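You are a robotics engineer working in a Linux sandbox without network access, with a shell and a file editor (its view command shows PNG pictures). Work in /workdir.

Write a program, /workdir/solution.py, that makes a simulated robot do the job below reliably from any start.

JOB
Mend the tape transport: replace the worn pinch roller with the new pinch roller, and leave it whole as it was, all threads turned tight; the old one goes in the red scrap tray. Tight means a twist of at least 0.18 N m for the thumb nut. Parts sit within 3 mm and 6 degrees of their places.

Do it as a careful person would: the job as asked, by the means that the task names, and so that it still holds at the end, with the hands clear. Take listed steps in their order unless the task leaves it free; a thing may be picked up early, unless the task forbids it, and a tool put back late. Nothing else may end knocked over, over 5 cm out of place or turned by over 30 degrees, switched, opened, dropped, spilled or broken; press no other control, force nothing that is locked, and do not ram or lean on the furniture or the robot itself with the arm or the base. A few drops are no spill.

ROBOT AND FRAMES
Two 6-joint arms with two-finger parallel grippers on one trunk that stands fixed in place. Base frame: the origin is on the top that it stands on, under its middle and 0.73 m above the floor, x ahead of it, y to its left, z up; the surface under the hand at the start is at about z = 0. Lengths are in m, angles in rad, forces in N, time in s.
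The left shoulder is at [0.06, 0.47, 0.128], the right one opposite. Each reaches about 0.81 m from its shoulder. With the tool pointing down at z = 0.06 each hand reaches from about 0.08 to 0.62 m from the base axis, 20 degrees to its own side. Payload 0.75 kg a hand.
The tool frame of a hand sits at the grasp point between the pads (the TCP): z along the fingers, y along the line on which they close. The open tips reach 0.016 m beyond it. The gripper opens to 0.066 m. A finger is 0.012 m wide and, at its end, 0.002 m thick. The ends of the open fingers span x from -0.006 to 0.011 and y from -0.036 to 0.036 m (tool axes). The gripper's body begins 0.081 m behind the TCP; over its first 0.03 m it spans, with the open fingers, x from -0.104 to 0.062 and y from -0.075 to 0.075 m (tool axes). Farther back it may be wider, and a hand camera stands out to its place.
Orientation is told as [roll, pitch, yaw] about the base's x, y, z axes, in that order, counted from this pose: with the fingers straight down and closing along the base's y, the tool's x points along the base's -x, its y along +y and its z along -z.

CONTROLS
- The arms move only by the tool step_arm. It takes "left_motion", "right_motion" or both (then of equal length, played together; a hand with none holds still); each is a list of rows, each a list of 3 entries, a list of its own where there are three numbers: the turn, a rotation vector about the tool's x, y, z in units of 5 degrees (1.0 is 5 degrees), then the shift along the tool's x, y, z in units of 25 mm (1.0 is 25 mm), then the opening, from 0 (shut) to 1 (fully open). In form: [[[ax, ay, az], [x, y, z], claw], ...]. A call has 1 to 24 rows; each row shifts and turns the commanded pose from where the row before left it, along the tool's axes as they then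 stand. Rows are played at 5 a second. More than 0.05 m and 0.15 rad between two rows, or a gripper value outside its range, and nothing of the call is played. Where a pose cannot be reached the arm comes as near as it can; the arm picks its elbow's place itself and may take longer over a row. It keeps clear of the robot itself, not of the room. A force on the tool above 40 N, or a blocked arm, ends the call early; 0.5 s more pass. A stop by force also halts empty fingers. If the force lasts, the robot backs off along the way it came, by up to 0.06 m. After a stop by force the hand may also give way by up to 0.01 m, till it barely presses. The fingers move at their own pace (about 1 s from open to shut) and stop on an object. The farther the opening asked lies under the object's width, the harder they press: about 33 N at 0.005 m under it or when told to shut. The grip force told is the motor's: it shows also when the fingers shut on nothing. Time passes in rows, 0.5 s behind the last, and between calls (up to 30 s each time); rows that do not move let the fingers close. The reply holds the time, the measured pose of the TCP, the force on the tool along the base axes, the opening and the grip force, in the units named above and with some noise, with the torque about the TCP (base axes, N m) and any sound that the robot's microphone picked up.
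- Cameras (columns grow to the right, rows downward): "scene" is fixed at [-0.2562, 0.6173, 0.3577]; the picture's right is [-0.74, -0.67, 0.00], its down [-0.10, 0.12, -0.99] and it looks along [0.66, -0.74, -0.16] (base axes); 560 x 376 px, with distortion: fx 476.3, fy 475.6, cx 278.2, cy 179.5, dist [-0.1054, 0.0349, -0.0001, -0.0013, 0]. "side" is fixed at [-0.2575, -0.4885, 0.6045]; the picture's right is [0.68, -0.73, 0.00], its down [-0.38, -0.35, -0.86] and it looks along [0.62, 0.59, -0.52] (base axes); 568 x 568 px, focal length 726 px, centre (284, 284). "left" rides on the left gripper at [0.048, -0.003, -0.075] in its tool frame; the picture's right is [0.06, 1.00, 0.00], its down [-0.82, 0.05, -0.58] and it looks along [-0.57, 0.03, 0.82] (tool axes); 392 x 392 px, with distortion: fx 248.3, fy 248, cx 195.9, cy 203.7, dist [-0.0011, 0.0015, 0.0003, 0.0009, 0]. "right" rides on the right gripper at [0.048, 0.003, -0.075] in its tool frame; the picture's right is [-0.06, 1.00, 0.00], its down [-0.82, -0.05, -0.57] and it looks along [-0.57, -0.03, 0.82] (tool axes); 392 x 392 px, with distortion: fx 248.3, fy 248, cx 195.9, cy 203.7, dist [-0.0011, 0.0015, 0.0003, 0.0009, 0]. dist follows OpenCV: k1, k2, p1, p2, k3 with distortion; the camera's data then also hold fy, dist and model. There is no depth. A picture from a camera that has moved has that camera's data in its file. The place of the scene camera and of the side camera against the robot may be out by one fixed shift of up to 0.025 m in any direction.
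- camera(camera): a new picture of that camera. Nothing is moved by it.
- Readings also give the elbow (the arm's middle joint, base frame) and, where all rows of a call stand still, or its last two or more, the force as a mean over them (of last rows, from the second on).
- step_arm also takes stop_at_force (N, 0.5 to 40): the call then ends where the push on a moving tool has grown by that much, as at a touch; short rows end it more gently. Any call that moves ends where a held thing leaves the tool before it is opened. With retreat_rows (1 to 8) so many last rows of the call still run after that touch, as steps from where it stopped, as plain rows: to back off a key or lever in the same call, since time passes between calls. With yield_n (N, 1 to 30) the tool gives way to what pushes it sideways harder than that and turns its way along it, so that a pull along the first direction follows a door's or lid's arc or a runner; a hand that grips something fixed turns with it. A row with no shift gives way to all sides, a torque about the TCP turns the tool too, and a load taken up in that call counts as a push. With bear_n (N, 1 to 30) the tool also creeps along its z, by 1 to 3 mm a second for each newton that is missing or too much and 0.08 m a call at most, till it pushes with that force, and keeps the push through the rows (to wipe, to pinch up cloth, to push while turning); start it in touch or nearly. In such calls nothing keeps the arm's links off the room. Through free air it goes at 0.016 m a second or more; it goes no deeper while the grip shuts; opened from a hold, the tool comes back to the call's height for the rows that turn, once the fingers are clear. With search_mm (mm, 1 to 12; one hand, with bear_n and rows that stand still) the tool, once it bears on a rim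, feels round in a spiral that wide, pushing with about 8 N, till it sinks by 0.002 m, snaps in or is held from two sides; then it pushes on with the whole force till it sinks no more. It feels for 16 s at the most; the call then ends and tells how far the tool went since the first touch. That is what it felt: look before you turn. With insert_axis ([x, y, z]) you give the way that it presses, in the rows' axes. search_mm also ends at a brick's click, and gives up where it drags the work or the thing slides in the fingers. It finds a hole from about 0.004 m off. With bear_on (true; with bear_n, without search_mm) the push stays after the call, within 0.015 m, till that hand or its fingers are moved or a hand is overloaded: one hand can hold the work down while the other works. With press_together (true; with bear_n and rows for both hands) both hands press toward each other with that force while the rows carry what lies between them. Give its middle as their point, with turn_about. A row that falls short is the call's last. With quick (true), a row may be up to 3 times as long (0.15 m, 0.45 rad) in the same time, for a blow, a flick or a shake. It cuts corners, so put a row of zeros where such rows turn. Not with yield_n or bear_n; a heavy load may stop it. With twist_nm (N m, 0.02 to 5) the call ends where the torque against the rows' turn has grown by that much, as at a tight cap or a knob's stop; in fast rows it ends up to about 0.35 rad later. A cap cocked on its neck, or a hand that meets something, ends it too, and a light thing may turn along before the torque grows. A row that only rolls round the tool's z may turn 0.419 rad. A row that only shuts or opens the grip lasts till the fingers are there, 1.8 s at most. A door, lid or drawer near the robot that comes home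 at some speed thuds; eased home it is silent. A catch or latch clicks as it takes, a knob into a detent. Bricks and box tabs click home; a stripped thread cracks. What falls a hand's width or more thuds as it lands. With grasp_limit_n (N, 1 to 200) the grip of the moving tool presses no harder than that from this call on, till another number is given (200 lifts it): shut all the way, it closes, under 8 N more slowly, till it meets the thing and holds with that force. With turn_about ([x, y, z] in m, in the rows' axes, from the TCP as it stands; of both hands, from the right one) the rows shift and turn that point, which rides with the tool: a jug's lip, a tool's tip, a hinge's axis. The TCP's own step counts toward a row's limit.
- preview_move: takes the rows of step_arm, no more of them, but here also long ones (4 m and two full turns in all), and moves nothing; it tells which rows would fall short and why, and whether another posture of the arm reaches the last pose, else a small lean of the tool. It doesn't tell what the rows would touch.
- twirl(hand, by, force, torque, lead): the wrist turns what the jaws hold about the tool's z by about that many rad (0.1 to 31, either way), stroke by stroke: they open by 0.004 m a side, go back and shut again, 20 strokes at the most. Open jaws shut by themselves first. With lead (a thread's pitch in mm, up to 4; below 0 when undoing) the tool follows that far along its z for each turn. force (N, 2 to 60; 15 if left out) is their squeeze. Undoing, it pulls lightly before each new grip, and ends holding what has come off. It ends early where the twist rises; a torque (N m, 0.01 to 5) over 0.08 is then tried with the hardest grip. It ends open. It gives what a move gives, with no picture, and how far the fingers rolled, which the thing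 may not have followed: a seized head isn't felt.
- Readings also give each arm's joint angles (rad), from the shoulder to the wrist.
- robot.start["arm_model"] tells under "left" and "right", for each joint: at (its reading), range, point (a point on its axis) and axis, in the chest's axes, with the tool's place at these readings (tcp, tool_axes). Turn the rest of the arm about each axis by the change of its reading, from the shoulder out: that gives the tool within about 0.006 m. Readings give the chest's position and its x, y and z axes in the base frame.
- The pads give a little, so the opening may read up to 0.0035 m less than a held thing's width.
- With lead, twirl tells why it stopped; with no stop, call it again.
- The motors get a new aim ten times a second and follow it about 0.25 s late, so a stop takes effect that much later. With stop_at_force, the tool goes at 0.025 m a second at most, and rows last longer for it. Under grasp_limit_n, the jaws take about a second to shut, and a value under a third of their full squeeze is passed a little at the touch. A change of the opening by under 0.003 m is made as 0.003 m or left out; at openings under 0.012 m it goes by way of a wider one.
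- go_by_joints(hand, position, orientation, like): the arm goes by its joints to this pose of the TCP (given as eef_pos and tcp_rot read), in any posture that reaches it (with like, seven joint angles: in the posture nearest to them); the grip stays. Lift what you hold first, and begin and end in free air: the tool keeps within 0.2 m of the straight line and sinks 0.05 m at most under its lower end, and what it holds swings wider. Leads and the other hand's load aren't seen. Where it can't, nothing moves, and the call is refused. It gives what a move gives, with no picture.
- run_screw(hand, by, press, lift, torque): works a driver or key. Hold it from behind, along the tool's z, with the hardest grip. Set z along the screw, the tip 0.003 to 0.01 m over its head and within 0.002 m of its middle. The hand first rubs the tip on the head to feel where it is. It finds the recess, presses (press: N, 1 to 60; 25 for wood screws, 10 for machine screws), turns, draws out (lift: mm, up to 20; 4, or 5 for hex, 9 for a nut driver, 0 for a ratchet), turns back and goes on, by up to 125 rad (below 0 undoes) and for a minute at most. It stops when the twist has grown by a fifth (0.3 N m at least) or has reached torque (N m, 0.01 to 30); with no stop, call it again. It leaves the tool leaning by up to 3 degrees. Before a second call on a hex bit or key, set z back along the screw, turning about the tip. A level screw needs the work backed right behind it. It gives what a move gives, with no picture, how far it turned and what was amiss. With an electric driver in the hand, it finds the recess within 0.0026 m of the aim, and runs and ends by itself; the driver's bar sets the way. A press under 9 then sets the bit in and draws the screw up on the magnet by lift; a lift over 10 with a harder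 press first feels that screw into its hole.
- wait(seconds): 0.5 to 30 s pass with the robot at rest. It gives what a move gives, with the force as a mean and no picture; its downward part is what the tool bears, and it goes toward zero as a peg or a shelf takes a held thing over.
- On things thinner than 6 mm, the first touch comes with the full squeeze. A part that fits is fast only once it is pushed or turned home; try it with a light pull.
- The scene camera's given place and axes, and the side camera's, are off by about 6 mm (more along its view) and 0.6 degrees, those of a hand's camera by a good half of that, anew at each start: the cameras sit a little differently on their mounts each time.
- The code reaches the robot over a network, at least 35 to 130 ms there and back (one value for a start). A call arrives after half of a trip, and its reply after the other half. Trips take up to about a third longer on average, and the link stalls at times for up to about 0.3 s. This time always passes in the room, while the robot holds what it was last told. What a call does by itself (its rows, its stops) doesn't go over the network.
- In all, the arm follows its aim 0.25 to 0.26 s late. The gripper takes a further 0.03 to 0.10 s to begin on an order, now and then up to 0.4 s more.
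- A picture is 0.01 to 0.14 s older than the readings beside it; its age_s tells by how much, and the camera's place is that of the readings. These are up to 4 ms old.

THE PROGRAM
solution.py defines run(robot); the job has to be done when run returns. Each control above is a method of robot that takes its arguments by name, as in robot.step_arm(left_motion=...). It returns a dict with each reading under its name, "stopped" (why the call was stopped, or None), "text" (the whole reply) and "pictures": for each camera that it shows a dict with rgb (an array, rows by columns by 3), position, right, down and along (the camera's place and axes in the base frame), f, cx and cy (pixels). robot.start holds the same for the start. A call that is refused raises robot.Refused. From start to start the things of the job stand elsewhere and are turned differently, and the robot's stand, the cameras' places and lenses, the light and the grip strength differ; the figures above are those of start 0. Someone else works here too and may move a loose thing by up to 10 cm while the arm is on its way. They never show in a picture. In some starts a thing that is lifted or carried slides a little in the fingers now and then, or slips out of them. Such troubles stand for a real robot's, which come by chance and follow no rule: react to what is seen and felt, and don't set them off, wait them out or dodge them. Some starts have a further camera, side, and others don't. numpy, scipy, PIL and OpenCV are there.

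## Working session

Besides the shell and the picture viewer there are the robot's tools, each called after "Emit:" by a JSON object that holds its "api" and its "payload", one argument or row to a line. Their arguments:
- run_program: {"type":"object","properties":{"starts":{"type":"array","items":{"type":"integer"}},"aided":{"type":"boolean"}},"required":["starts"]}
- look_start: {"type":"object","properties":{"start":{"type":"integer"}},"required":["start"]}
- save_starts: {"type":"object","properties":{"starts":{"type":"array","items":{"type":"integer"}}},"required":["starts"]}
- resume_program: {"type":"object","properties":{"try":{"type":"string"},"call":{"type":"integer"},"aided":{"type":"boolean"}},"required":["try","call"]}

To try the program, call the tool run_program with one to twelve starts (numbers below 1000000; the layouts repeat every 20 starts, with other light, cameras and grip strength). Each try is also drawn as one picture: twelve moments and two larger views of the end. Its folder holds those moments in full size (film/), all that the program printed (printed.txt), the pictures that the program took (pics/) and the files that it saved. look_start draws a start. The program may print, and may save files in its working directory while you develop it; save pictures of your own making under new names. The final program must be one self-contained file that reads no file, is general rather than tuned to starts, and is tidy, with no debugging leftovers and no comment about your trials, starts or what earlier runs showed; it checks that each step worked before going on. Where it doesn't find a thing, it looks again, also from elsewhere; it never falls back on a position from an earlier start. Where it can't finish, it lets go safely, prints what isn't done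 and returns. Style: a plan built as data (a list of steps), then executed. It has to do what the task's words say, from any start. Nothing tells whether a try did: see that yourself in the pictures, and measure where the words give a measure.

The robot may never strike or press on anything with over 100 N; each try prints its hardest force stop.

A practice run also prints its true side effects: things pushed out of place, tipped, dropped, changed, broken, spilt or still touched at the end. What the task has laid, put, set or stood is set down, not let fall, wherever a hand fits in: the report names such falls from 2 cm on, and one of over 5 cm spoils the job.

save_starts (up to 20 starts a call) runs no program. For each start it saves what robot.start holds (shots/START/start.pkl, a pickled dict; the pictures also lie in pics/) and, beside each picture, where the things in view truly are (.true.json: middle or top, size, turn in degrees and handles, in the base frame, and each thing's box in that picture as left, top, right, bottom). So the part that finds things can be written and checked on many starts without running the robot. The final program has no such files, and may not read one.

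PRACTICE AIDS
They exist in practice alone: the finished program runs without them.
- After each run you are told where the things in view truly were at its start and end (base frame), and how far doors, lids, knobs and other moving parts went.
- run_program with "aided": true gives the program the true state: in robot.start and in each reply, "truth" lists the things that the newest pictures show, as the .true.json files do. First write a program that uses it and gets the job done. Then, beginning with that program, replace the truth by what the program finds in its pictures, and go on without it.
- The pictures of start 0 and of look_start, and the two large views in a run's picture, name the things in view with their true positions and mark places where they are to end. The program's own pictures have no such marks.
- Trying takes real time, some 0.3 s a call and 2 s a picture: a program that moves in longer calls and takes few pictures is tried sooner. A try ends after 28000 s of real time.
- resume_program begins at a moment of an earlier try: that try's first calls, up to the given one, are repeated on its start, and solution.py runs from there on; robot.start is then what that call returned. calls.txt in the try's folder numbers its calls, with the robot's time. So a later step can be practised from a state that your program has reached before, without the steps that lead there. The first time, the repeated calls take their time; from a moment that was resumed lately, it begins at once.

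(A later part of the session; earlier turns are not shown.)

```bash
cd /workdir; cmp solution.py final019.py && echo same; wc -l solution.py; ls
```

```text
same
1904 solution.py
__pycache__
an1.py
an2.py
an3.py
an4.py
an5.py
an6.py
an7.py
an8.py
an_dip.py
an_enter.py
an_enter2.py
an_j.py
an_j2.py
an_slide.py
an_thread.py
an_thread2.py
an_tight.py
an_tight2.py
an_tight3.py
an_tight4.py
an_tight5.py
an_tight6.py
build.sh
core.py
data
dev.py
dump.py
ed.py
exp006.py
fake.py
final019.py
harness.py
inject.py
job.py
lg.sh
mont.py
pic.py
pic2.py
pics
rect.py
replay.py
runs
shots
sim.py
solution.py
src
src013
src014
src015
src016
src017
src019
start0
t.sh
t_agree.py
t_calib.py
t_cap.py
t_col.py
t_col2.py
t_col3.py
t_data.py
t_dbg.py
t_find.py
t_hand.py
t_lost.py
t_replay.py
t_show.py
t_v1.py
t_v2.py
tools.py
v
viewfit.py
vis0.py
```

```bash
cd /workdir; wc -l src/*.py; cat src/e_job.py | head -520
```

```text
  222 src/a_geometry.py
  217 src/b_vision.py
  274 src/c_arm.py
  383 src/d_world.py
  808 src/e_job.py
 1904 total
# ---------------------------------------------------------------- the job

REACH = 0.585
HIGH, LOW = 0.155, 0.050
STROKE = 2.9
THREAD_TURNS, PITCH = 6.15, 0.001
BINDS, HOLDS, TIGHT = 0.11, 0.22, 0.27
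FAVOURED_YAWS = (0.0, 1.2, -1.2, 2.4, -2.4, 0.0)
LOOKOUTS = [(0, 0.17), (-1.3, 0.2), (1.3, 0.2), (0, 0.27), (-2.2, 0.24), (2.2, 0.24)]
PROBES = [(0, 0)] * 4 + [(r * np.cos(a), r * np.sin(a)) for r in (0.0006, 0.0013) for a in TURN * np.arange(5) * 0.4]
LEANS = (-0.82, 0.66)


def gripper_points(opening):
    """Points on the fingers, the gripper's body, its camera and the wrist, in the tool's frame."""
    points = [(x, side * (opening / 2 + out), TIP - up) for side in (-1, 1)
              for up in (0, 0.005, 0.012, 0.02, 0.03, 0.045, 0.06)
              for x in (-0.001 - 0.23 * up, 0.004, min(0.0095 + 0.25 * up, 0.023))
              for out in (0, 0.003 + 0.27 * up)]
    points += product(np.linspace(-0.035, 0.062, 10), np.linspace(-0.075, 0.075, 15), [-0.081])
    points += product(np.linspace(-0.104, -0.045, 7), np.linspace(-0.03, 0.03, 7), [-0.081])
    points += product([-0.104], np.linspace(-0.03, 0.03, 5), np.linspace(-0.088, -0.13, 7))
    points += product((-0.035, 0.062), np.linspace(-0.075, 0.075, 11), (-0.096, -0.111))
    points += product((-0.04, 0.04), (-0.03, 0, 0.03), np.linspace(-0.125, -0.2, 6))
    points += [(x, y, z) for x, z in ((0.035, -0.065), (0.05, -0.06), (0.065, -0.06), (0.078, -0.08))
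               for y in np.linspace(-0.021, 0.021, 5)]
    return np.array(points)


def grasps_on(part, frame, lead):
    """Tool poses, in the part's frame, that take it at this pose, `lead` along the pads from the wrist's axis.

    A leaning tool gets into cramped places, and leaning it the other way turns a toppled part up.
    """
    up = frame[2, :3]
    if not part.round:
        yaws = np.array([-1, 1]) * np.pi / 2
    else:
        yaws = AROUND if tilt_of(frame) < 0.15 else np.arctan2(up[1], up[0]) + np.array([0, np.pi])
    upright = up[2] > 0.7 or not part.round
    grasps = [hand(0, 0, part.tips + TIP, yaw) @ pose((-lead, 0, 0)) for yaw in yaws if upright]
    if part.round and part.fallen or not upright:
        for yaw, lean in product(yaws, LEANS if upright else (0, *LEANS)):
            lean += np.arctan2(up[:2] @ (np.cos(yaw), np.sin(yaw)), up[2])
            tips = 0.003 * np.sin(2 * lean) - 0.0043, 0, 0.002 + 0.003 * np.sin(lean) ** 8 - TIP
            grasps.append(hand(*part.centre, yaw) @ pitched(lean) @ pose(tips))
    return grasps


def backed(tool, distance):
    """The tool drawn back along its fingers."""
    return tool @ pose((0, 0, -distance))


def way_down(part):
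    """The quarter turns by which a held part will lie toppled at best, and the tool's lean for that."""
    lean = np.arctan2(part.local[0, 2], -part.local[2, 2])
    quarters = int(np.sign(lean) * np.ceil((abs(lean) - 1.15) / (np.pi / 2)))
    return quarters, np.clip(lean - quarters * np.pi / 2, *LEANS) * (abs(lean) > 0.3)


def tool_to_lay(part, place, spin):
    """The tool pose that lays a held part on a floor at this place."""
    quarters, lean = way_down(part)
    across = 0 if part.round else yaw_of(pose(axes=DOWN) @ part.local)
    tool = hand(0, 0, 0, yaw_of(place) + spin - across) @ pitched(lean)
    return pose(carry(place @ part.lying(quarters), part.centre) - carry(tool @ part.local, part.centre)) @ tool


def sits_well(part, allowance=0.0):
    """Whether a held part is straight and deep enough in the fingers to be put on."""
    x, _, z = part.local[:3, 3]
    return (part.local[2, 2] < -np.cos(0.09 + 20 * allowance) and abs(x - 0.003) < 0.0055 + allowance
            and abs(z - TIP - part.tips - 0.0005) < 0.0037 + allowance)


class Job:
    def __init__(self, robot):
        self.sounds = []
        self.arms = {side: Arm(robot, side, self.sounds) for side in ("left", "right")}
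        self.world = World(self.arms)
        self.board, self.deck, self.tray = self.world.board, self.world.deck, self.world.tray
        self.parts = self.world.parts
        self.idle_torques = {side: [0.09] * 3 for side in self.arms}
        self.resting, self.favoured_yaw, self.bumps = set(), 0.0, []

    # which arm, and how it gets there

    def arms_for(self, *frames):
        """The arms that reach all these places, or come nearest; the one nearer to the transport first."""
        arms = sorted(self.arms.values(), key=lambda arm: arm.stretch(self.deck.frame))
        limits = [max(REACH, min(arm.stretch(frame) for arm in arms)) for frame in frames]
        return [arm for arm in arms if all(arm.stretch(frame) <= limit for frame, limit in zip(frames, limits))]

    def arm_for(self, frame, *further):
        """The arm for this place, if possible one that reaches the further places too."""
        return (self.arms_for(frame, *further) or self.arms_for(frame))[0]

    def holder_of(self, part):
        return part.carrier if part.carrier in self.arms.values() else None

    def rest(self, arm):
        if arm.side not in self.resting:
            self.cruise(arm, hand(0.27, 0.7 * arm.pivots[0, 1], 0.24), FULL_OPENING)
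            self.resting.add(arm.side)

    def travel(self, arm, goal, opening=None):
        """Moves this arm to the goal once the other is out of the way."""
        self.rest(next(other for other in self.arms.values() if other is not arm))
        self.resting.discard(arm.side)
        self.cruise(arm, goal, opening)

    def cruise(self, arm, goal, opening):
        """Up, across and down, high enough to clear what lies between."""
        load, start = self.world.held_by(arm), arm.frame
        path = carry(inv(self.deck.frame), np.linspace(start[:3, 3], goal[:3, 3], 20)) * (1, 1, 0) + (0, 0, 0.03)
        room = 0.025 + (load.radius if load else 0.015) + 0.2 * max(tilt_of(start), tilt_of(goal))
        height = HIGH if self.deck.face.distance(path).min() < room else LOW
        height += self.board.frame[2, 3] + max(TIP, load.local[2, 3] if load else 0)
        up, over = (hand(*end[:2, 3], max(height, end[2, 3]), yaw_of(end)) for end in (start, goal))
        legs = [(up, 0.1)] * int(norm(difference(up, start) * np.repeat([1, 0.04], 3)) > 0.004)
        legs += [(over, 0.15 if load else 0.2)] + [(goal, 0.1)] * (not np.allclose(over, goal))
        if norm((goal - start)[:2, 3]) < 0.012 and norm(difference(goal, start)[3:]) < 0.2:
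            legs = [(goal, 0.1)]
        self.move(arm, *legs, opening=None if load else opening)

    def move(self, arm, *legs, **options):
        """Leads the tool along the legs. Only a move that is meant to touch may end at a force."""
        arm.move(*legs, **options)
        self.check_hold(arm)
        if arm.hindrance and not (options.get("touching") and "force" in arm.hindrance):
            self.bumps.append(arm.frame)
            raise Trouble(f"the {arm.side} arm was hindered: {arm.hindrance}")

    def check_hold(self, arm):
        part = self.world.held_by(arm)
        if part and (arm.opening < part.width - 0.004 or "left the tool" in arm.hindrance):
            self.write_off(part)
            raise Trouble(f"the {part.name} slipped out of the fingers")

    def write_off(self, part):
        """Notes that the part, with what rides on it, has fallen somewhere below."""
        for lost in [rider for rider in self.parts.values() if rider.carrier is part] + [part]:
            place = lost.frame[:3, 3]
            height = self.board.frame[2, 3] + self.world.floor_under(lost, place)
            if self.world.is_on_pins(lost, lost.frame):
                height = (self.deck.frame @ lost.seat)[2, 3]
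            lost.put(level(*place[:2], height, 0 if lost.round else yaw_of(lost.frame)), self.board)
            lost.astray, lost.fallen, lost.untouched = True, True, False
        self.world.shake_deck(0.001)

    def gaps(self, arm, tool, opening, thing):
        """Distances from the gripper at this pose to all but the thing that it works on."""
        points = carry(tool, gripper_points(opening))
        others = [body for body in self.world.bodies(thing) + self.world.fixtures if body.carrier not in (arm, thing)]
        return np.array([body.distance(points) for body in others])

    def effort(self, arm, tool, opening, thing):
        """What a tool pose costs: by nearness to other things or to a bump, and by facing from the favoured side."""
        crowding = (np.maximum(0, 0.006 - self.gaps(arm, tool, opening, thing)) ** 2).sum() / 0.003 ** 2
        bumps = sum(norm(difference(tool, bump) * np.repeat([1, 0.08], 3)) < 0.05 for bump in self.bumps)
        yaw = wrapped(yaw_of(tool) - yaw_of(self.deck.frame) - self.favoured_yaw)
        return crowding + 100 * bumps + 0.3 * abs(yaw) + 1000 * (not arm.can_take(tool))

    def best_grasp(self, arm, part, frame, lead=0.003):
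        """The cost and the pose, in the part's frame, of the best grasp on a part that lies like this."""
        def cost(grasp):
            askew = np.arccos(np.clip(-grasp[2, 2], -1, 1))
            stranded = not part.round and not arm.can_take(self.deck.frame @ part.seat @ grasp)
            return self.effort(arm, frame @ grasp, part.span, part) + 40 * askew + 10 * stranded

        return min(((cost(grasp), grasp) for grasp in grasps_on(part, frame, lead)), key=lambda pair: pair[0])

    # looking

    def look(self, arm):
        """A picture, from which the place of a held part is measured too."""
        view, part = self.world.look(arm), self.world.held_by(arm)
        if part:
            view.shows_load = self.world.refit_held(view, arm, part)
            self.check_hold(arm)
        return view

    def look_at_deck(self, arm):
        view = self.look(arm)
        if view.puzzling:
            raise Trouble("the transport is not where it was")
        return view

    def look_around(self, arm, point):
        """Views of the surroundings of a point, from one side after another."""
        for yaw, height in LOOKOUTS:
            yaw += self.favoured_yaw
            ahead = -0.01 if self.world.held_by(arm) else 0.2 * height
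            place = point[:2] - ahead * np.array([np.cos(yaw), np.sin(yaw)])
            tool = arm.drawn_in(hand(*np.clip(place, (0.2, -1), (0.42, 1)), height, yaw))
            if arm.can_take(tool):
                self.travel(arm, tool, FULL_OPENING)
                yield self.look(arm)

    def look_closely(self, arm, thing, swing=0.0):
        """A view of a thing from just above it, turned by about this much from the favoured side."""
        def cost(tool):
            miss = abs(wrapped(yaw_of(tool) - yaw_of(arm.frame) - swing))
            return self.effort(arm, tool, FULL_OPENING, thing) + miss * bool(swing)

        yaws = AROUND if thing.round else yaw_of(thing.frame) + np.array([-1, 1]) * np.pi / 2
        place = carry(thing.frame, thing.centre) + (0, 0, 0.053 + TIP)
        self.travel(arm, min((hand(*place, yaw) for yaw in yaws), key=cost), FULL_OPENING)
        return self.look(arm)

    def search(self, thing, *further):
        """Views, each with the point that it is about: where the thing was last, then all about the board."""
        ahead = 0.07 if thing is self.tray else -0.13
        points = [carry(self.board.frame, (x, y, 0)) for x in (ahead, -ahead) for y in (-0.24, 0.24)]
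        for point in [thing.frame[:3, 3]] * (thing.carrier is not None) + points:
            for view in self.look_around(self.arm_for(pose(point), *further), point):
                yield view, point

    def seek(self, thing):
        if not any(self.world.find(view, thing, point, 0.22) for view, point in self.search(thing)):
            raise Trouble(f"the {thing.name} is not to be found")

    def confirm(self, part, *further):
        """Whether a part that has been sighted is also seen there from close by, all round."""
        arm = self.arm_for(part.frame, *further)
        return self.world.agree([self.look_closely(arm, part, swing) for swing in (0, 1.9, 1.9)], part)

    def spot(self, part, *further):
        """Makes sure, from close by, where a loose part lies."""
        known, believed = (part.carrier, part.local), part.frame[:3, 3]
        view = self.look_closely(self.arm_for(part.frame, *further), part)
        if not part.astray and self.world.refit(view, part):
            return
        part.astray, self.world.phantoms = True, []
        for view, point in chain([(view, believed)], self.search(part, *further)):
            frames = self.world.sightings(view, part, point, 0.16, 0.66)
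            for _ in range(2):
                frames = [frame for frame in frames if self.world.could_be(view, part, frame)]
                if not self.world.adopt(part, frames):
                    break
                sighted = carry(part.frame, part.centre)
                if self.confirm(part, *further):
                    part.astray = False
                    return
                self.world.phantoms.append(sighted)
                part.carrier, part.local = known
        part.untouched = False
        raise Trouble(f"the {part.name} is not to be found")

    def inspect(self, arm, part, within):
        """Whether a part on the pins is seen this near to its seat, from here or from two other sides."""
        gaps = []
        for swing in (0, 2.0, 2.0):
            view = self.look_closely(arm, part, swing) if swing else self.look(arm)
            gap = self.world.gap_to_seat(view, part)
            if gap is not None:
                if gap < within:
                    return True
                gaps.append(gap)
        if gaps:
            part.local = raised(part.seat, np.median(gaps))
        else:
            self.write_off(part)
        return False

    def steer(self, arm, aim, within, height_within=0.0015, thing=None):
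        """Brings the tool to aim(), which each new picture may shift."""
        load = self.world.held_by(arm)
        point, lever = (load.local[:3, 3], 0.015 if load.round else 0.082) if load else (np.zeros(3), 0.03)
        for _ in range(4):
            view = self.look_at_deck(arm)
            if thing is not None and thing.carrier is self.board and not self.world.refit(view, thing):
                raise Trouble(f"the {thing.name} is not where it was")
            miss = norm(difference(aim(), arm.frame)[:3] * (1, 1, 0.5))
            if miss > 0.005:
                self.move(arm, (aim(), 0.04))
            arm.settle(aim(), within, height_within, point, lever)
            self.check_hold(arm)
            if miss < 6 * within:
                return

    # taking and leaving

    def has_room(self, arm, part):
        tool = part.frame @ self.best_grasp(arm, part, part.frame)[1]
        return self.gaps(arm, tool, part.span, part).min() > -0.005

    def surround(self, arm, part, lead=0.003):
        """Puts the open fingers round a part."""
        if part.fallen and not self.has_room(arm, part):
            raise Trouble(f"there is no room to grip the {part.name}")
        _, grasp = self.best_grasp(arm, part, part.frame, lead)
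        clear = 0.009 + (part.height - part.tips if grasp[2, 2] < -0.99 else part.radius + 0.005)
        self.travel(arm, backed(part.frame @ grasp, clear), part.span)
        self.steer(arm, lambda: backed(part.frame @ grasp, clear), 0.001, 0.004, part)
        self.move(arm, (part.frame @ grasp, 0.04))
        self.steer(arm, lambda: part.frame @ grasp, 0.0007, 0.0012)

    def close_on(self, arm, part):
        """Shuts the fingers on the part, which they centre between them."""
        local = inv(arm.frame) @ part.frame
        arm.play([0.0], touching=True)
        if abs(arm.opening - part.width) > 0.002:
            raise Trouble(f"the fingers missed the {part.name}")
        local[1, 3] -= carry(local, part.centre)[1]
        part.carrier, part.local = arm, local
        part.untouched = part.gauged = part.fallen = False

    def draw(self, arm, distance, most_force):
        """Draws a held part straight up in short steps, harder while it sticks. Returns whether it came."""
        start, force, risen = arm.frame, 0.0, 0.0
        while risen < distance and force <= most_force:
            arm.play([arm.reach(raised(start, risen + 0.004))] * 2, touching=True, force=force)
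            self.check_hold(arm)
            before, risen = risen, arm.frame[2, 3] - start[2, 3]
            force += 2.5 * (risen - before < 0.0015)
        arm.play([arm.joints], touching=True)
        self.world.shake_deck(0.001)
        return risen >= distance

    def lift(self, arm, part, from_pins):
        """Lifts a gripped part clear and makes sure that it has come along."""
        goal = backed(arm.frame, 0.025 + 0.015 * tilt_of(arm.frame))
        if from_pins:
            goal = raised(arm.frame, max(0.005, part.entries[0] + 0.012 - self.height_of(part)))
        self.move(arm, (goal, 0.03))
        if not self.look(arm).shows_load:
            raise Trouble(f"the {part.name} is not seen in the fingers")

    def take(self, arm, part):
        on_pins = part.carrier is self.deck
        self.surround(arm, part)
        self.close_on(arm, part)
        if on_pins and not self.draw(arm, 0.005, 12):
            part.carrier, part.local = self.deck, part.seat
            raise Trouble(f"the {part.name} does not come off")
        self.lift(arm, part, on_pins)

    def let_go(self, arm, part, carrier):
        """Opens the fingers and draws them back, till the part is well in view."""
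        part.put(part.frame, carrier)
        arm.play([arm.joints, part.span], touching=True)
        start = arm.frame
        self.move(arm, (raised(start, 0.016), 0.05), (raised(start, 0.04), 0.1))

    def best_spin(self, arm, part, place):
        """The cost and the best of the tool's turns for laying a held part here, with a toppled one's next grasp."""
        quarters = way_down(part)[0]

        def cost(spin):
            next_grasp = self.best_grasp(arm, part, place @ part.lying(-quarters, spin))[0] if quarters else 0
            return self.effort(arm, tool_to_lay(part, place, spin), part.span, part) + next_grasp

        return min((cost(spin), spin) for spin in (AROUND[::1 + abs(quarters)] if part.round else (0, np.pi)))

    def set_down(self, arm, part, place, watch=None):
        """Sets the held part down on a floor at place(), as nearly upright as the tool can lean."""
        def aim(height):
            return raised(tool_to_lay(part, place(), spin), height)

        _, spin = self.best_spin(arm, part, place())
        hover = 0.03 if watch else 0.014
        self.travel(arm, aim(hover))
        self.steer(arm, lambda: aim(hover), 0.002, 0.004, watch)
        self.move(arm, (aim(0.005), 0.04), (aim(-0.001), 0.02), touching=True)
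        quarters, lean = way_down(part)
        lying = place() @ part.lying(-quarters, spin)
        lying[:2, 3] += (carry(part.frame, part.centre) - carry(lying, part.centre))[:2]
        self.let_go(arm, part, self.board)
        part.put(lying, self.board)
        if lean or not self.world.refit(self.look(arm), part):
            part.astray = True
            self.spot(part)

    def free_places(self, part, arms):
        """Places on the board, in its frame, with what they cost in crowding and in reach for these arms."""
        if part.round:
            places = [level(x, y, BOARD_TOP) for x in (-0.128, 0.12) for y in np.linspace(-0.3, 0.3, 61)]
        else:
            places = [level(0.015, side * y, BOARD_TOP, np.pi / 2) for side in (-1, 1) for y in (0.285, 0.19)]
        others = [body for body in self.world.bodies(part)[1:] if body.carrier is not part]

        def cost(place):
            frame = self.board.frame @ place
            points = carry(frame, part.top_points((0.5, 1)) * (1, 1, 0.5))
            gaps = [body.distance(points).min() for body in others]
            crowding = sum(max(0, (0.03 if body.round else 0.018) - gap) for body, gap in zip(others, gaps))
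            stretch = max(arm.stretch(frame) for arm in arms)
            shared = len(self.arms_for(frame)) > len(arms)
            awkward = 100 * (stretch > REACH) + 5 * (stretch < 0.25) + abs(stretch - 0.31)
            return 1000 * crowding + awkward + 0.5 * shared + 2 * (place[0, 3] > 0.1)

        return sorted(((cost(place), place) for place in places), key=lambda pair: pair[0])

    def park(self, arm, part, *other_arms):
        """Sets a held part down on the board, within reach of the other arms too. A leaning tool needs more room."""
        places = self.free_places(part, {arm, *other_arms})
        places = places[:48:4] if any(way_down(part)) else places[:1]
        _, place = min(places, key=lambda pair: pair[0] + self.best_spin(arm, part, self.board.frame @ pair[1])[0])
        self.set_down(arm, part, lambda: self.board.frame @ place)

    def fetch(self, part, *further):
        """Gets the part into a hand, which it returns."""
        if not self.holder_of(part):
            if part.carrier is self.board:
                self.spot(part, *further)
            self.take(self.arm_for(part.frame, *further), part)
        return self.holder_of(part)

    def bring(self, part, goal):
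        """Gets the part well into a hand that reaches the goal, by way of the board where need be."""
        for _ in range(6):
            arm = self.fetch(part, goal)
            if arm not in self.arms_for(goal):
                self.park(arm, part, *self.arms.values())
            elif sits_well(part):
                return arm
            else:
                self.park(arm, part)
        raise Trouble(f"the {part.name} cannot be gripped well")

    # putting on

    def height_of(self, part):
        """Height of the part's highest hole, in the deck's frame."""
        return carry(inv(self.deck.frame) @ part.frame, part.holes)[:, 2].max()

    def enter(self, arm, part):
        """Gets a held part onto its pins. Returns the tool's pose for each height of the part.

        It is poised on the arc on which the shoulder alone lowers it, so that no other joint can lead it astray.
        """
        def cost(spin):
            tool = self.deck.frame @ part.seat @ level(0, 0, 0, spin) @ inv(part.local)
            return self.effort(arm, tool, part.span, part)

        def aim(height, probe=(0, 0)):
            return self.deck.frame @ level(*(part.seat[:2, 3] + probe), height, spin) @ inv(part.local)

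        def poised(probe):
            height = np.clip(self.height_of(part), top + 0.003, top + 0.007)
            return arm.true_pose(arm.dipped(entry - height, arm.reach(aim(entry, probe))))[0]

        top, entry = part.entries[0], part.entries[-1]
        spin = min(AROUND if part.round else [0], key=cost)
        self.travel(arm, aim(top + 0.018))
        self.look_at_deck(arm)
        self.move(arm, (poised((0, 0)), 0.025), touching=True)
        for probe in PROBES:
            self.steer(arm, lambda: poised(probe), 0.0004 if part.round else 0.0006, 0.002)
            for _ in range(3):
                before = self.height_of(part)
                self.dip(arm, before - entry + 0.006)
                self.look_at_deck(arm)
                height = self.height_of(part)
                if height < entry - 0.0027:
                    return aim
                aside = norm((inv(self.deck.frame @ part.seat) @ part.frame)[:2, 3]) > 0.0012
                if height > before - 0.0005 or aside and min(abs(height - step) for step in part.entries) < 0.001:
                    break
            self.dip(arm, self.height_of(part) - top - 0.007)
            if not sits_well(part, 0.0025):
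                break
        raise Trouble(f"the {part.name} does not go on")

    def dip(self, arm, depth):
        """Lowers the hand slowly by the shoulder alone; a depth below zero raises it."""
        count = int(abs(depth) / 0.003) + 1
        arm.play([arm.dipped(depth * min(1, step / count)) for step in range(1, count + 2)], touching=True)
        self.check_hold(arm)
        self.world.shake_deck(0.0005)

    def lower(self, arm, part, aim):
        """Slides a held part down its pins, easing it where it jams."""
        seat, jams = part.seat[2, 3], 0
        while self.height_of(part) > seat + 0.003 and jams < 3:
            before = self.height_of(part)
            self.move(arm, (aim(max(before - 0.016, seat - 0.003)), 0.025), touching=True)
            self.world.shake_deck(0.0005)
            self.look_at_deck(arm)
            if self.height_of(part) > max(before - 0.006, seat + 0.003):
                jams += 1
                self.move(arm, (aim(self.height_of(part) + 0.002), 0.02), touching=True)

    def has_snapped(self):
        return any("snap" in sound for sound in self.sounds)

    def press(self, arm, part):
        """Presses on a part with the shut fingers, harder and harder till it snaps home."""
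        local = min((part.seat @ hand(0, 0, part.height + TIP, yaw) @ pose((-0.004, 0, 0)) for yaw in AROUND),
                    key=lambda local: self.effort(arm, self.deck.frame @ local, 0, part))
        self.travel(arm, raised(self.deck.frame @ local, 0.025), 0)
        self.steer(arm, lambda: raised(self.deck.frame @ local, 0.014), 0.0007, 0.003)
        goal = self.deck.frame @ local
        self.move(arm, (raised(goal, 0.003), 0.012), touching=True)
        for force in range(9, 40, 5):
            joints = arm.reach(raised(goal, arm.frame[2, 3] - goal[2, 3] - 0.002))
            if not arm.play([joints] * 3, touching=True, force=-force) or self.has_snapped():
                break
        self.world.shake_deck(0.001)
        self.move(arm, (raised(arm.frame, 0.04), 0.06), opening=0.04)

    # nuts

    def reach_nut(self, nut):
        """Returns the arm for a nut on its stud, with its fingers round it."""
        arm = self.arm_for(nut.frame)
        if norm((inv(arm.frame) @ nut.frame)[:3, 3] - (0, 0, TIP + nut.tips)) > 0.012:
            self.surround(arm, nut, lead=0)
        return arm

    def wind_back(self, arm, nut, wrist, follow=0.6, lead=0.0):
        """Opens, turns the wrist back and centres the fingers on the nut, which they follow up its stud."""
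        height = nut.tips + TIP + follow * PITCH * np.clip(nut.turns_out, 0, THREAD_TURNS)

        def aim(lead):
            x, y, z = (self.deck.frame @ nut.seat)[:3, 3]
            return hand(x, y, z + height, yaw_of(arm.frame)) @ pose((-lead, 0, 0))
```

```bash
cd /workdir; sed -n 520,810p src/e_job.py
```

```text
        joints = arm.rolled(arm.wrist, arm.reach(aim(0)))
        if not arm.play([arm.joints, nut.width + 0.01, joints, arm.rolled(wrist, joints)]):
            raise Trouble(f"the {arm.side} arm was hindered: {arm.hindrance}")
        self.world.shake_deck(0.0004)
        self.steer(arm, lambda: aim(lead), 0.0009, 0.002)

    def turn_nut(self, arm, nut, wrist, **options):
        """Grips the nut on its stud and turns the wrist to this angle. Returns whether it got there."""
        before, joints = arm.wrist, arm.joints
        arm.play([nut.width - 0.007, joints, arm.rolled(wrist, joints)], touching=True, **options)
        self.count_turns(arm, nut, before)
        return not arm.hindrance

    def twist_nut(self, arm, nut, angle):
        """Turns the gripped nut a little tighter. Returns the torque beyond what the wrist shows when idle."""
        before = arm.wrist
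        arm.twist(angle)
        self.count_turns(arm, nut, before)
        return arm.torque - np.mean(self.idle_torques[arm.side])

    @staticmethod
    def count_turns(arm, nut, wrist_before):
        nut.turns_out += (arm.wrist - wrist_before) / TURN
        if abs(arm.opening - nut.width) > 0.004:
            raise Trouble(f"the fingers lost the {nut.name}")

    def comes_off(self, arm, nut):
        """Tries the gripped nut with a light pull. If it comes, the hand holds it."""
        nut.put(raised(self.deck.frame @ nut.seat, PITCH * THREAD_TURNS), arm)
        if self.draw(arm, 0.005, 3):
            nut.turns_out = THREAD_TURNS
            return True
        nut.carrier, nut.local = self.deck, nut.seat
        return False

    def run_down(self, arm, nut):
        """Turns the nut down its stud till it binds, feeling its way over the last part in short strokes."""
        while nut.turns_out > -3:
            self.wind_back(arm, nut, STROKE)
            free = np.clip(TURN * (nut.turns_out - 0.35), 0, 2 * STROKE)
            if not self.turn_nut(arm, nut, STROKE - free, twist_nm=0.25):
                return
            if free > STROKE and arm.torque < 0.3:
                self.idle_torques[arm.side].append(arm.torque)
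            room = min(arm.wrist + STROKE, max(TURN * nut.turns_out, 0.65))
            for angle in [0.0] + [0.12] * int(room / 0.12):
                if self.twist_nut(arm, nut, angle) > BINDS and self.twist_nut(arm, nut, 0.0) > BINDS:
                    return
        raise Trouble(f"the {nut.name} turns without getting tight")

    def firm_up(self, arm, nut):
        """Takes the nut deeper between the pads and twists it step by step. Returns whether it got tight."""
        self.wind_back(arm, nut, np.clip(arm.wrist, 1 - STROKE, STROKE), lead=0.003)
        self.turn_nut(arm, nut, arm.wrist)
        torques = [0.0] * 6
        for _ in range(18):
            torques.append(self.twist_nut(arm, nut, 0.025 if max(torques[-2:]) < TIGHT else 0.008))
            if np.mean(torques[-3:]) > TIGHT or np.mean(torques[-6:]) > HOLDS:
                return True
        return False

    # steps

    def find_transport(self):
        views = [(arm, None) for arm in self.arms.values()]
        views += [(arm, hand(0.24, share * arm.pivots[0, 1], 0.27))
                  for share in (0.3, 0.6) for arm in self.arms.values()]
        for arm, tool in views:
            if tool is not None:
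                self.travel(arm, tool, FULL_OPENING)
            if self.world.find_deck(arm.picture(), arm, with_board=True):
                break
        else:
            raise Trouble("the transport is not to be found")
        for arm in reversed(self.arms_for()):
            toward = np.sign(arm.pivots[0, 1] - self.deck.frame[1, 3])
            for tool in (hand(-0.1, toward * 0.2, 0.23), hand(-0.04, toward * 0.16, 0.19, -toward * 1.3)):
                self.travel(arm, self.deck.frame @ tool, FULL_OPENING)
                self.look(arm)
            if not arm.acquainted:
                raise Trouble(f"the {arm.side} camera does not see the transport")

    def find_loose(self, name):
        self.seek(self.parts.get(name, self.tray))

    def unscrew(self, name):
        nut = self.parts[name]
        if nut.carrier is not self.deck:
            return
        arm, nut.untouched = self.reach_nut(nut), False
        for _ in range(12):
            last = nut.turns_out + 2 * STROKE / TURN > THREAD_TURNS + 0.3
            self.wind_back(arm, nut, -STROKE, follow=1.0 if last else 0.6)
            self.turn_nut(arm, nut, STROKE)
            if last and self.comes_off(arm, nut):
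                return self.lift(arm, nut, True)
        raise Trouble(f"the {name} does not come off")

    def lay_aside(self, name):
        """Takes a part off and lays it on the board. One that has fallen is picked up if there is room to grip it."""
        part = self.parts[name]
        if part.carrier is not self.board or part.fallen and self.has_room(self.arm_for(part.frame), part):
            self.park(self.fetch(part), part)

    def gather(self):
        """Picks up what has fallen where the cover or the shield was in the way."""
        for name in [name for name, part in self.parts.items() if part.fallen]:
            self.lay_aside(name)

    def pull_off(self, name, cap_name):
        """The smooth cap gives the pads too little hold, so it rides off on the rubber roller under it."""
        roller, cap = self.parts[name], self.parts[cap_name]
        if roller.carrier is self.deck:
            arm = self.arm_for(roller.frame)
            self.surround(arm, roller, lead=0.004)
            self.close_on(arm, roller)
            if cap.carrier is self.deck:
                cap.carrier, cap.local, cap.untouched = roller, level(0, 0, roller.height), False
            if not self.draw(arm, 0.010, 30):
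                roller.carrier, roller.local = self.deck, roller.seat
                raise Trouble(f"the {cap_name} does not come loose")
            self.lift(arm, roller, True)
        if self.holder_of(roller):
            self.park(roller.carrier, roller, self.arm_for(self.tray.frame))
        if cap.carrier is roller:
            cap.put(cap.frame, self.board)
            self.spot(cap)
        self.lay_aside(cap_name)
        self.lay_aside(name)
        self.sounds.clear()

    def is_seated(self, part):
        return part.carrier is self.deck and part.local[2, 3] < part.seat[2, 3] + 0.003

    def put_on(self, name):
        part = self.parts[name]
        if self.is_seated(part):
            return
        arm = self.bring(part, self.deck.frame @ part.seat)
        self.lower(arm, part, self.enter(arm, part))
        self.let_go(arm, part, self.deck)
        if not self.inspect(arm, part, 0.003):
            raise Trouble(f"the {name} is not in its place")

    def push_home(self, name):
        self.put_on(name)
        part = self.parts[name]
        arm = self.arm_for(part.frame)
        for _ in range(3):
            if not self.has_snapped():
                self.press(arm, part)
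        if not (self.has_snapped() or self.inspect(arm, part, 0.0005)):
            raise Trouble(f"the {name} is not home")

    def is_in_tray(self, part):
        place = carry(inv(self.tray.frame) @ part.frame, part.centre)
        return part.carrier is self.board and np.abs(place).max() < 0.026

    def scrap(self, name):
        part = self.parts[name]
        if self.is_in_tray(part):
            return
        arm = self.bring(part, self.tray.frame)
        view = next(self.look_around(arm, self.tray.frame[:3, 3]))
        if not (self.world.refit(view, self.tray) or self.world.find(view, self.tray, self.tray.frame[:3, 3], 0.2)):
            self.park(arm, part)
            self.seek(self.tray)
            raise Trouble("the scrap tray was not where it had been")
        if arm.stretch(self.tray.frame) > FULL_STRETCH + 0.01:
            raise Trouble("the scrap tray is out of reach")
        self.set_down(arm, part, lambda: self.tray.frame @ level(0, 0, TRAY_FLOOR), self.tray)
        if not self.is_in_tray(part):
            raise Trouble(f"the {name} is not in the tray")

    def start_nut(self, name):
        """Sets the nut on its stud and turns it till the thread has taken it."""
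        nut = self.parts[name]
        if nut.carrier is not self.deck:
            self.enter(self.bring(nut, self.deck.frame @ nut.seat), nut)
            nut.carrier, nut.local, nut.turns_out = self.deck, nut.seat, THREAD_TURNS
        arm = self.reach_nut(nut)
        for _ in range(3):
            if nut.turns_out > THREAD_TURNS - 1.5:
                self.wind_back(arm, nut, STROKE, follow=0.5)
                self.turn_nut(arm, nut, -STROKE, force=-6)
        if self.comes_off(arm, nut):
            raise Trouble(f"the thread did not take the {name}")

    def tighten(self, name):
        nut = self.parts[name]
        if nut.carrier is not self.deck:
            self.start_nut(name)
        arm = self.reach_nut(nut)
        for _ in range(4):
            self.run_down(arm, nut)
            if self.firm_up(arm, nut):
                self.let_go(arm, nut, self.deck)
                if not self.inspect(arm, nut, 0.002):
                    raise Trouble(f"the {name} is stuck above its seat")
                return
        raise Trouble(f"the {name} does not get tight")

    def clear_hands(self):
        for arm in self.arms.values():
            self.rest(arm)

    # running

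    def recover(self, names):
        """Frees the hands from where a step broke off, keeping what they hold, and looks how things stand."""
        for arm in self.arms.values():
            if arm.side in self.resting:
                continue
            if not self.world.held_by(arm):
                arm.play([arm.joints, min(FULL_OPENING, arm.opening + 0.012)], touching=True)
            above = raised(arm.frame, max(0.01, 0.18 - arm.frame[2, 3]))
            self.move(arm, (above if tilt_of(above) < 0.2 else hand(*above[:3, 3], yaw_of(above)), 0.05))
            self.world.shake_deck(0.002)
            if self.look(arm).puzzling:
                views = self.look_around(arm, self.deck.frame[:3, 3])
                if not any(not view.puzzling or self.world.find_deck(view, arm, with_board=False) for view in views):
                    raise Trouble("the transport is not to be found")
        for part in [self.parts[name] for name in names if name in self.parts]:
            if part.carrier is self.deck and not part.untouched:
                self.inspect(self.arm_for(part.frame), part, 0.002)
            if part.astray:
                self.spot(part)

    def attempt(self, step, *names):
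        """Does one step, trying again from another side after trouble. Returns whether it got done."""
        self.bumps.clear()
        for again, yaw in enumerate(FAVOURED_YAWS):
            self.favoured_yaw = yaw
            try:
                if again:
                    self.recover(names)
                step(self, *names)
                return True
            except (Trouble, np.linalg.LinAlgError) as trouble:
                print(f"{' '.join((step.__name__, *names))}: {trouble}")
        return False

    def give_up(self):
        for arm in self.arms.values():
            part = self.world.held_by(arm)
            if part:
                self.park(arm, part)
        self.clear_hands()


PLAN = [
    (Job.find_transport,),
    (Job.find_loose, "scrap tray"),
    (Job.find_loose, "new roller"),
    (Job.unscrew, "left nut"),
    (Job.lay_aside, "left nut"),
    (Job.unscrew, "right nut"),
    (Job.lay_aside, "right nut"),
    (Job.lay_aside, "cover"),
    (Job.lay_aside, "left spacer"),
    (Job.lay_aside, "right spacer"),
    (Job.lay_aside, "shield"),
    (Job.gather,),
    (Job.pull_off, "worn roller", "cap"),
    (Job.put_on, "new roller"),
    (Job.put_on, "cap"),
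    (Job.push_home, "cap"),
    (Job.scrap, "worn roller"),
    (Job.put_on, "shield"),
    (Job.put_on, "right spacer"),
    (Job.put_on, "left spacer"),
    (Job.put_on, "cover"),
    (Job.start_nut, "right nut"),
    (Job.tighten, "right nut"),
    (Job.start_nut, "left nut"),
    (Job.tighten, "left nut"),
    (Job.clear_hands,),
]


def run(robot):
    job = Job(robot)
    for number, step in enumerate(PLAN):
        if not job.attempt(*step):
            job.attempt(Job.give_up)
            print("Not done:", "; ".join(" ".join((action.__name__, *names)) for action, *names in PLAN[number:]))
            return
    print("The new pinch roller is in, the transport is whole and the worn roller lies in the scrap tray.")
```

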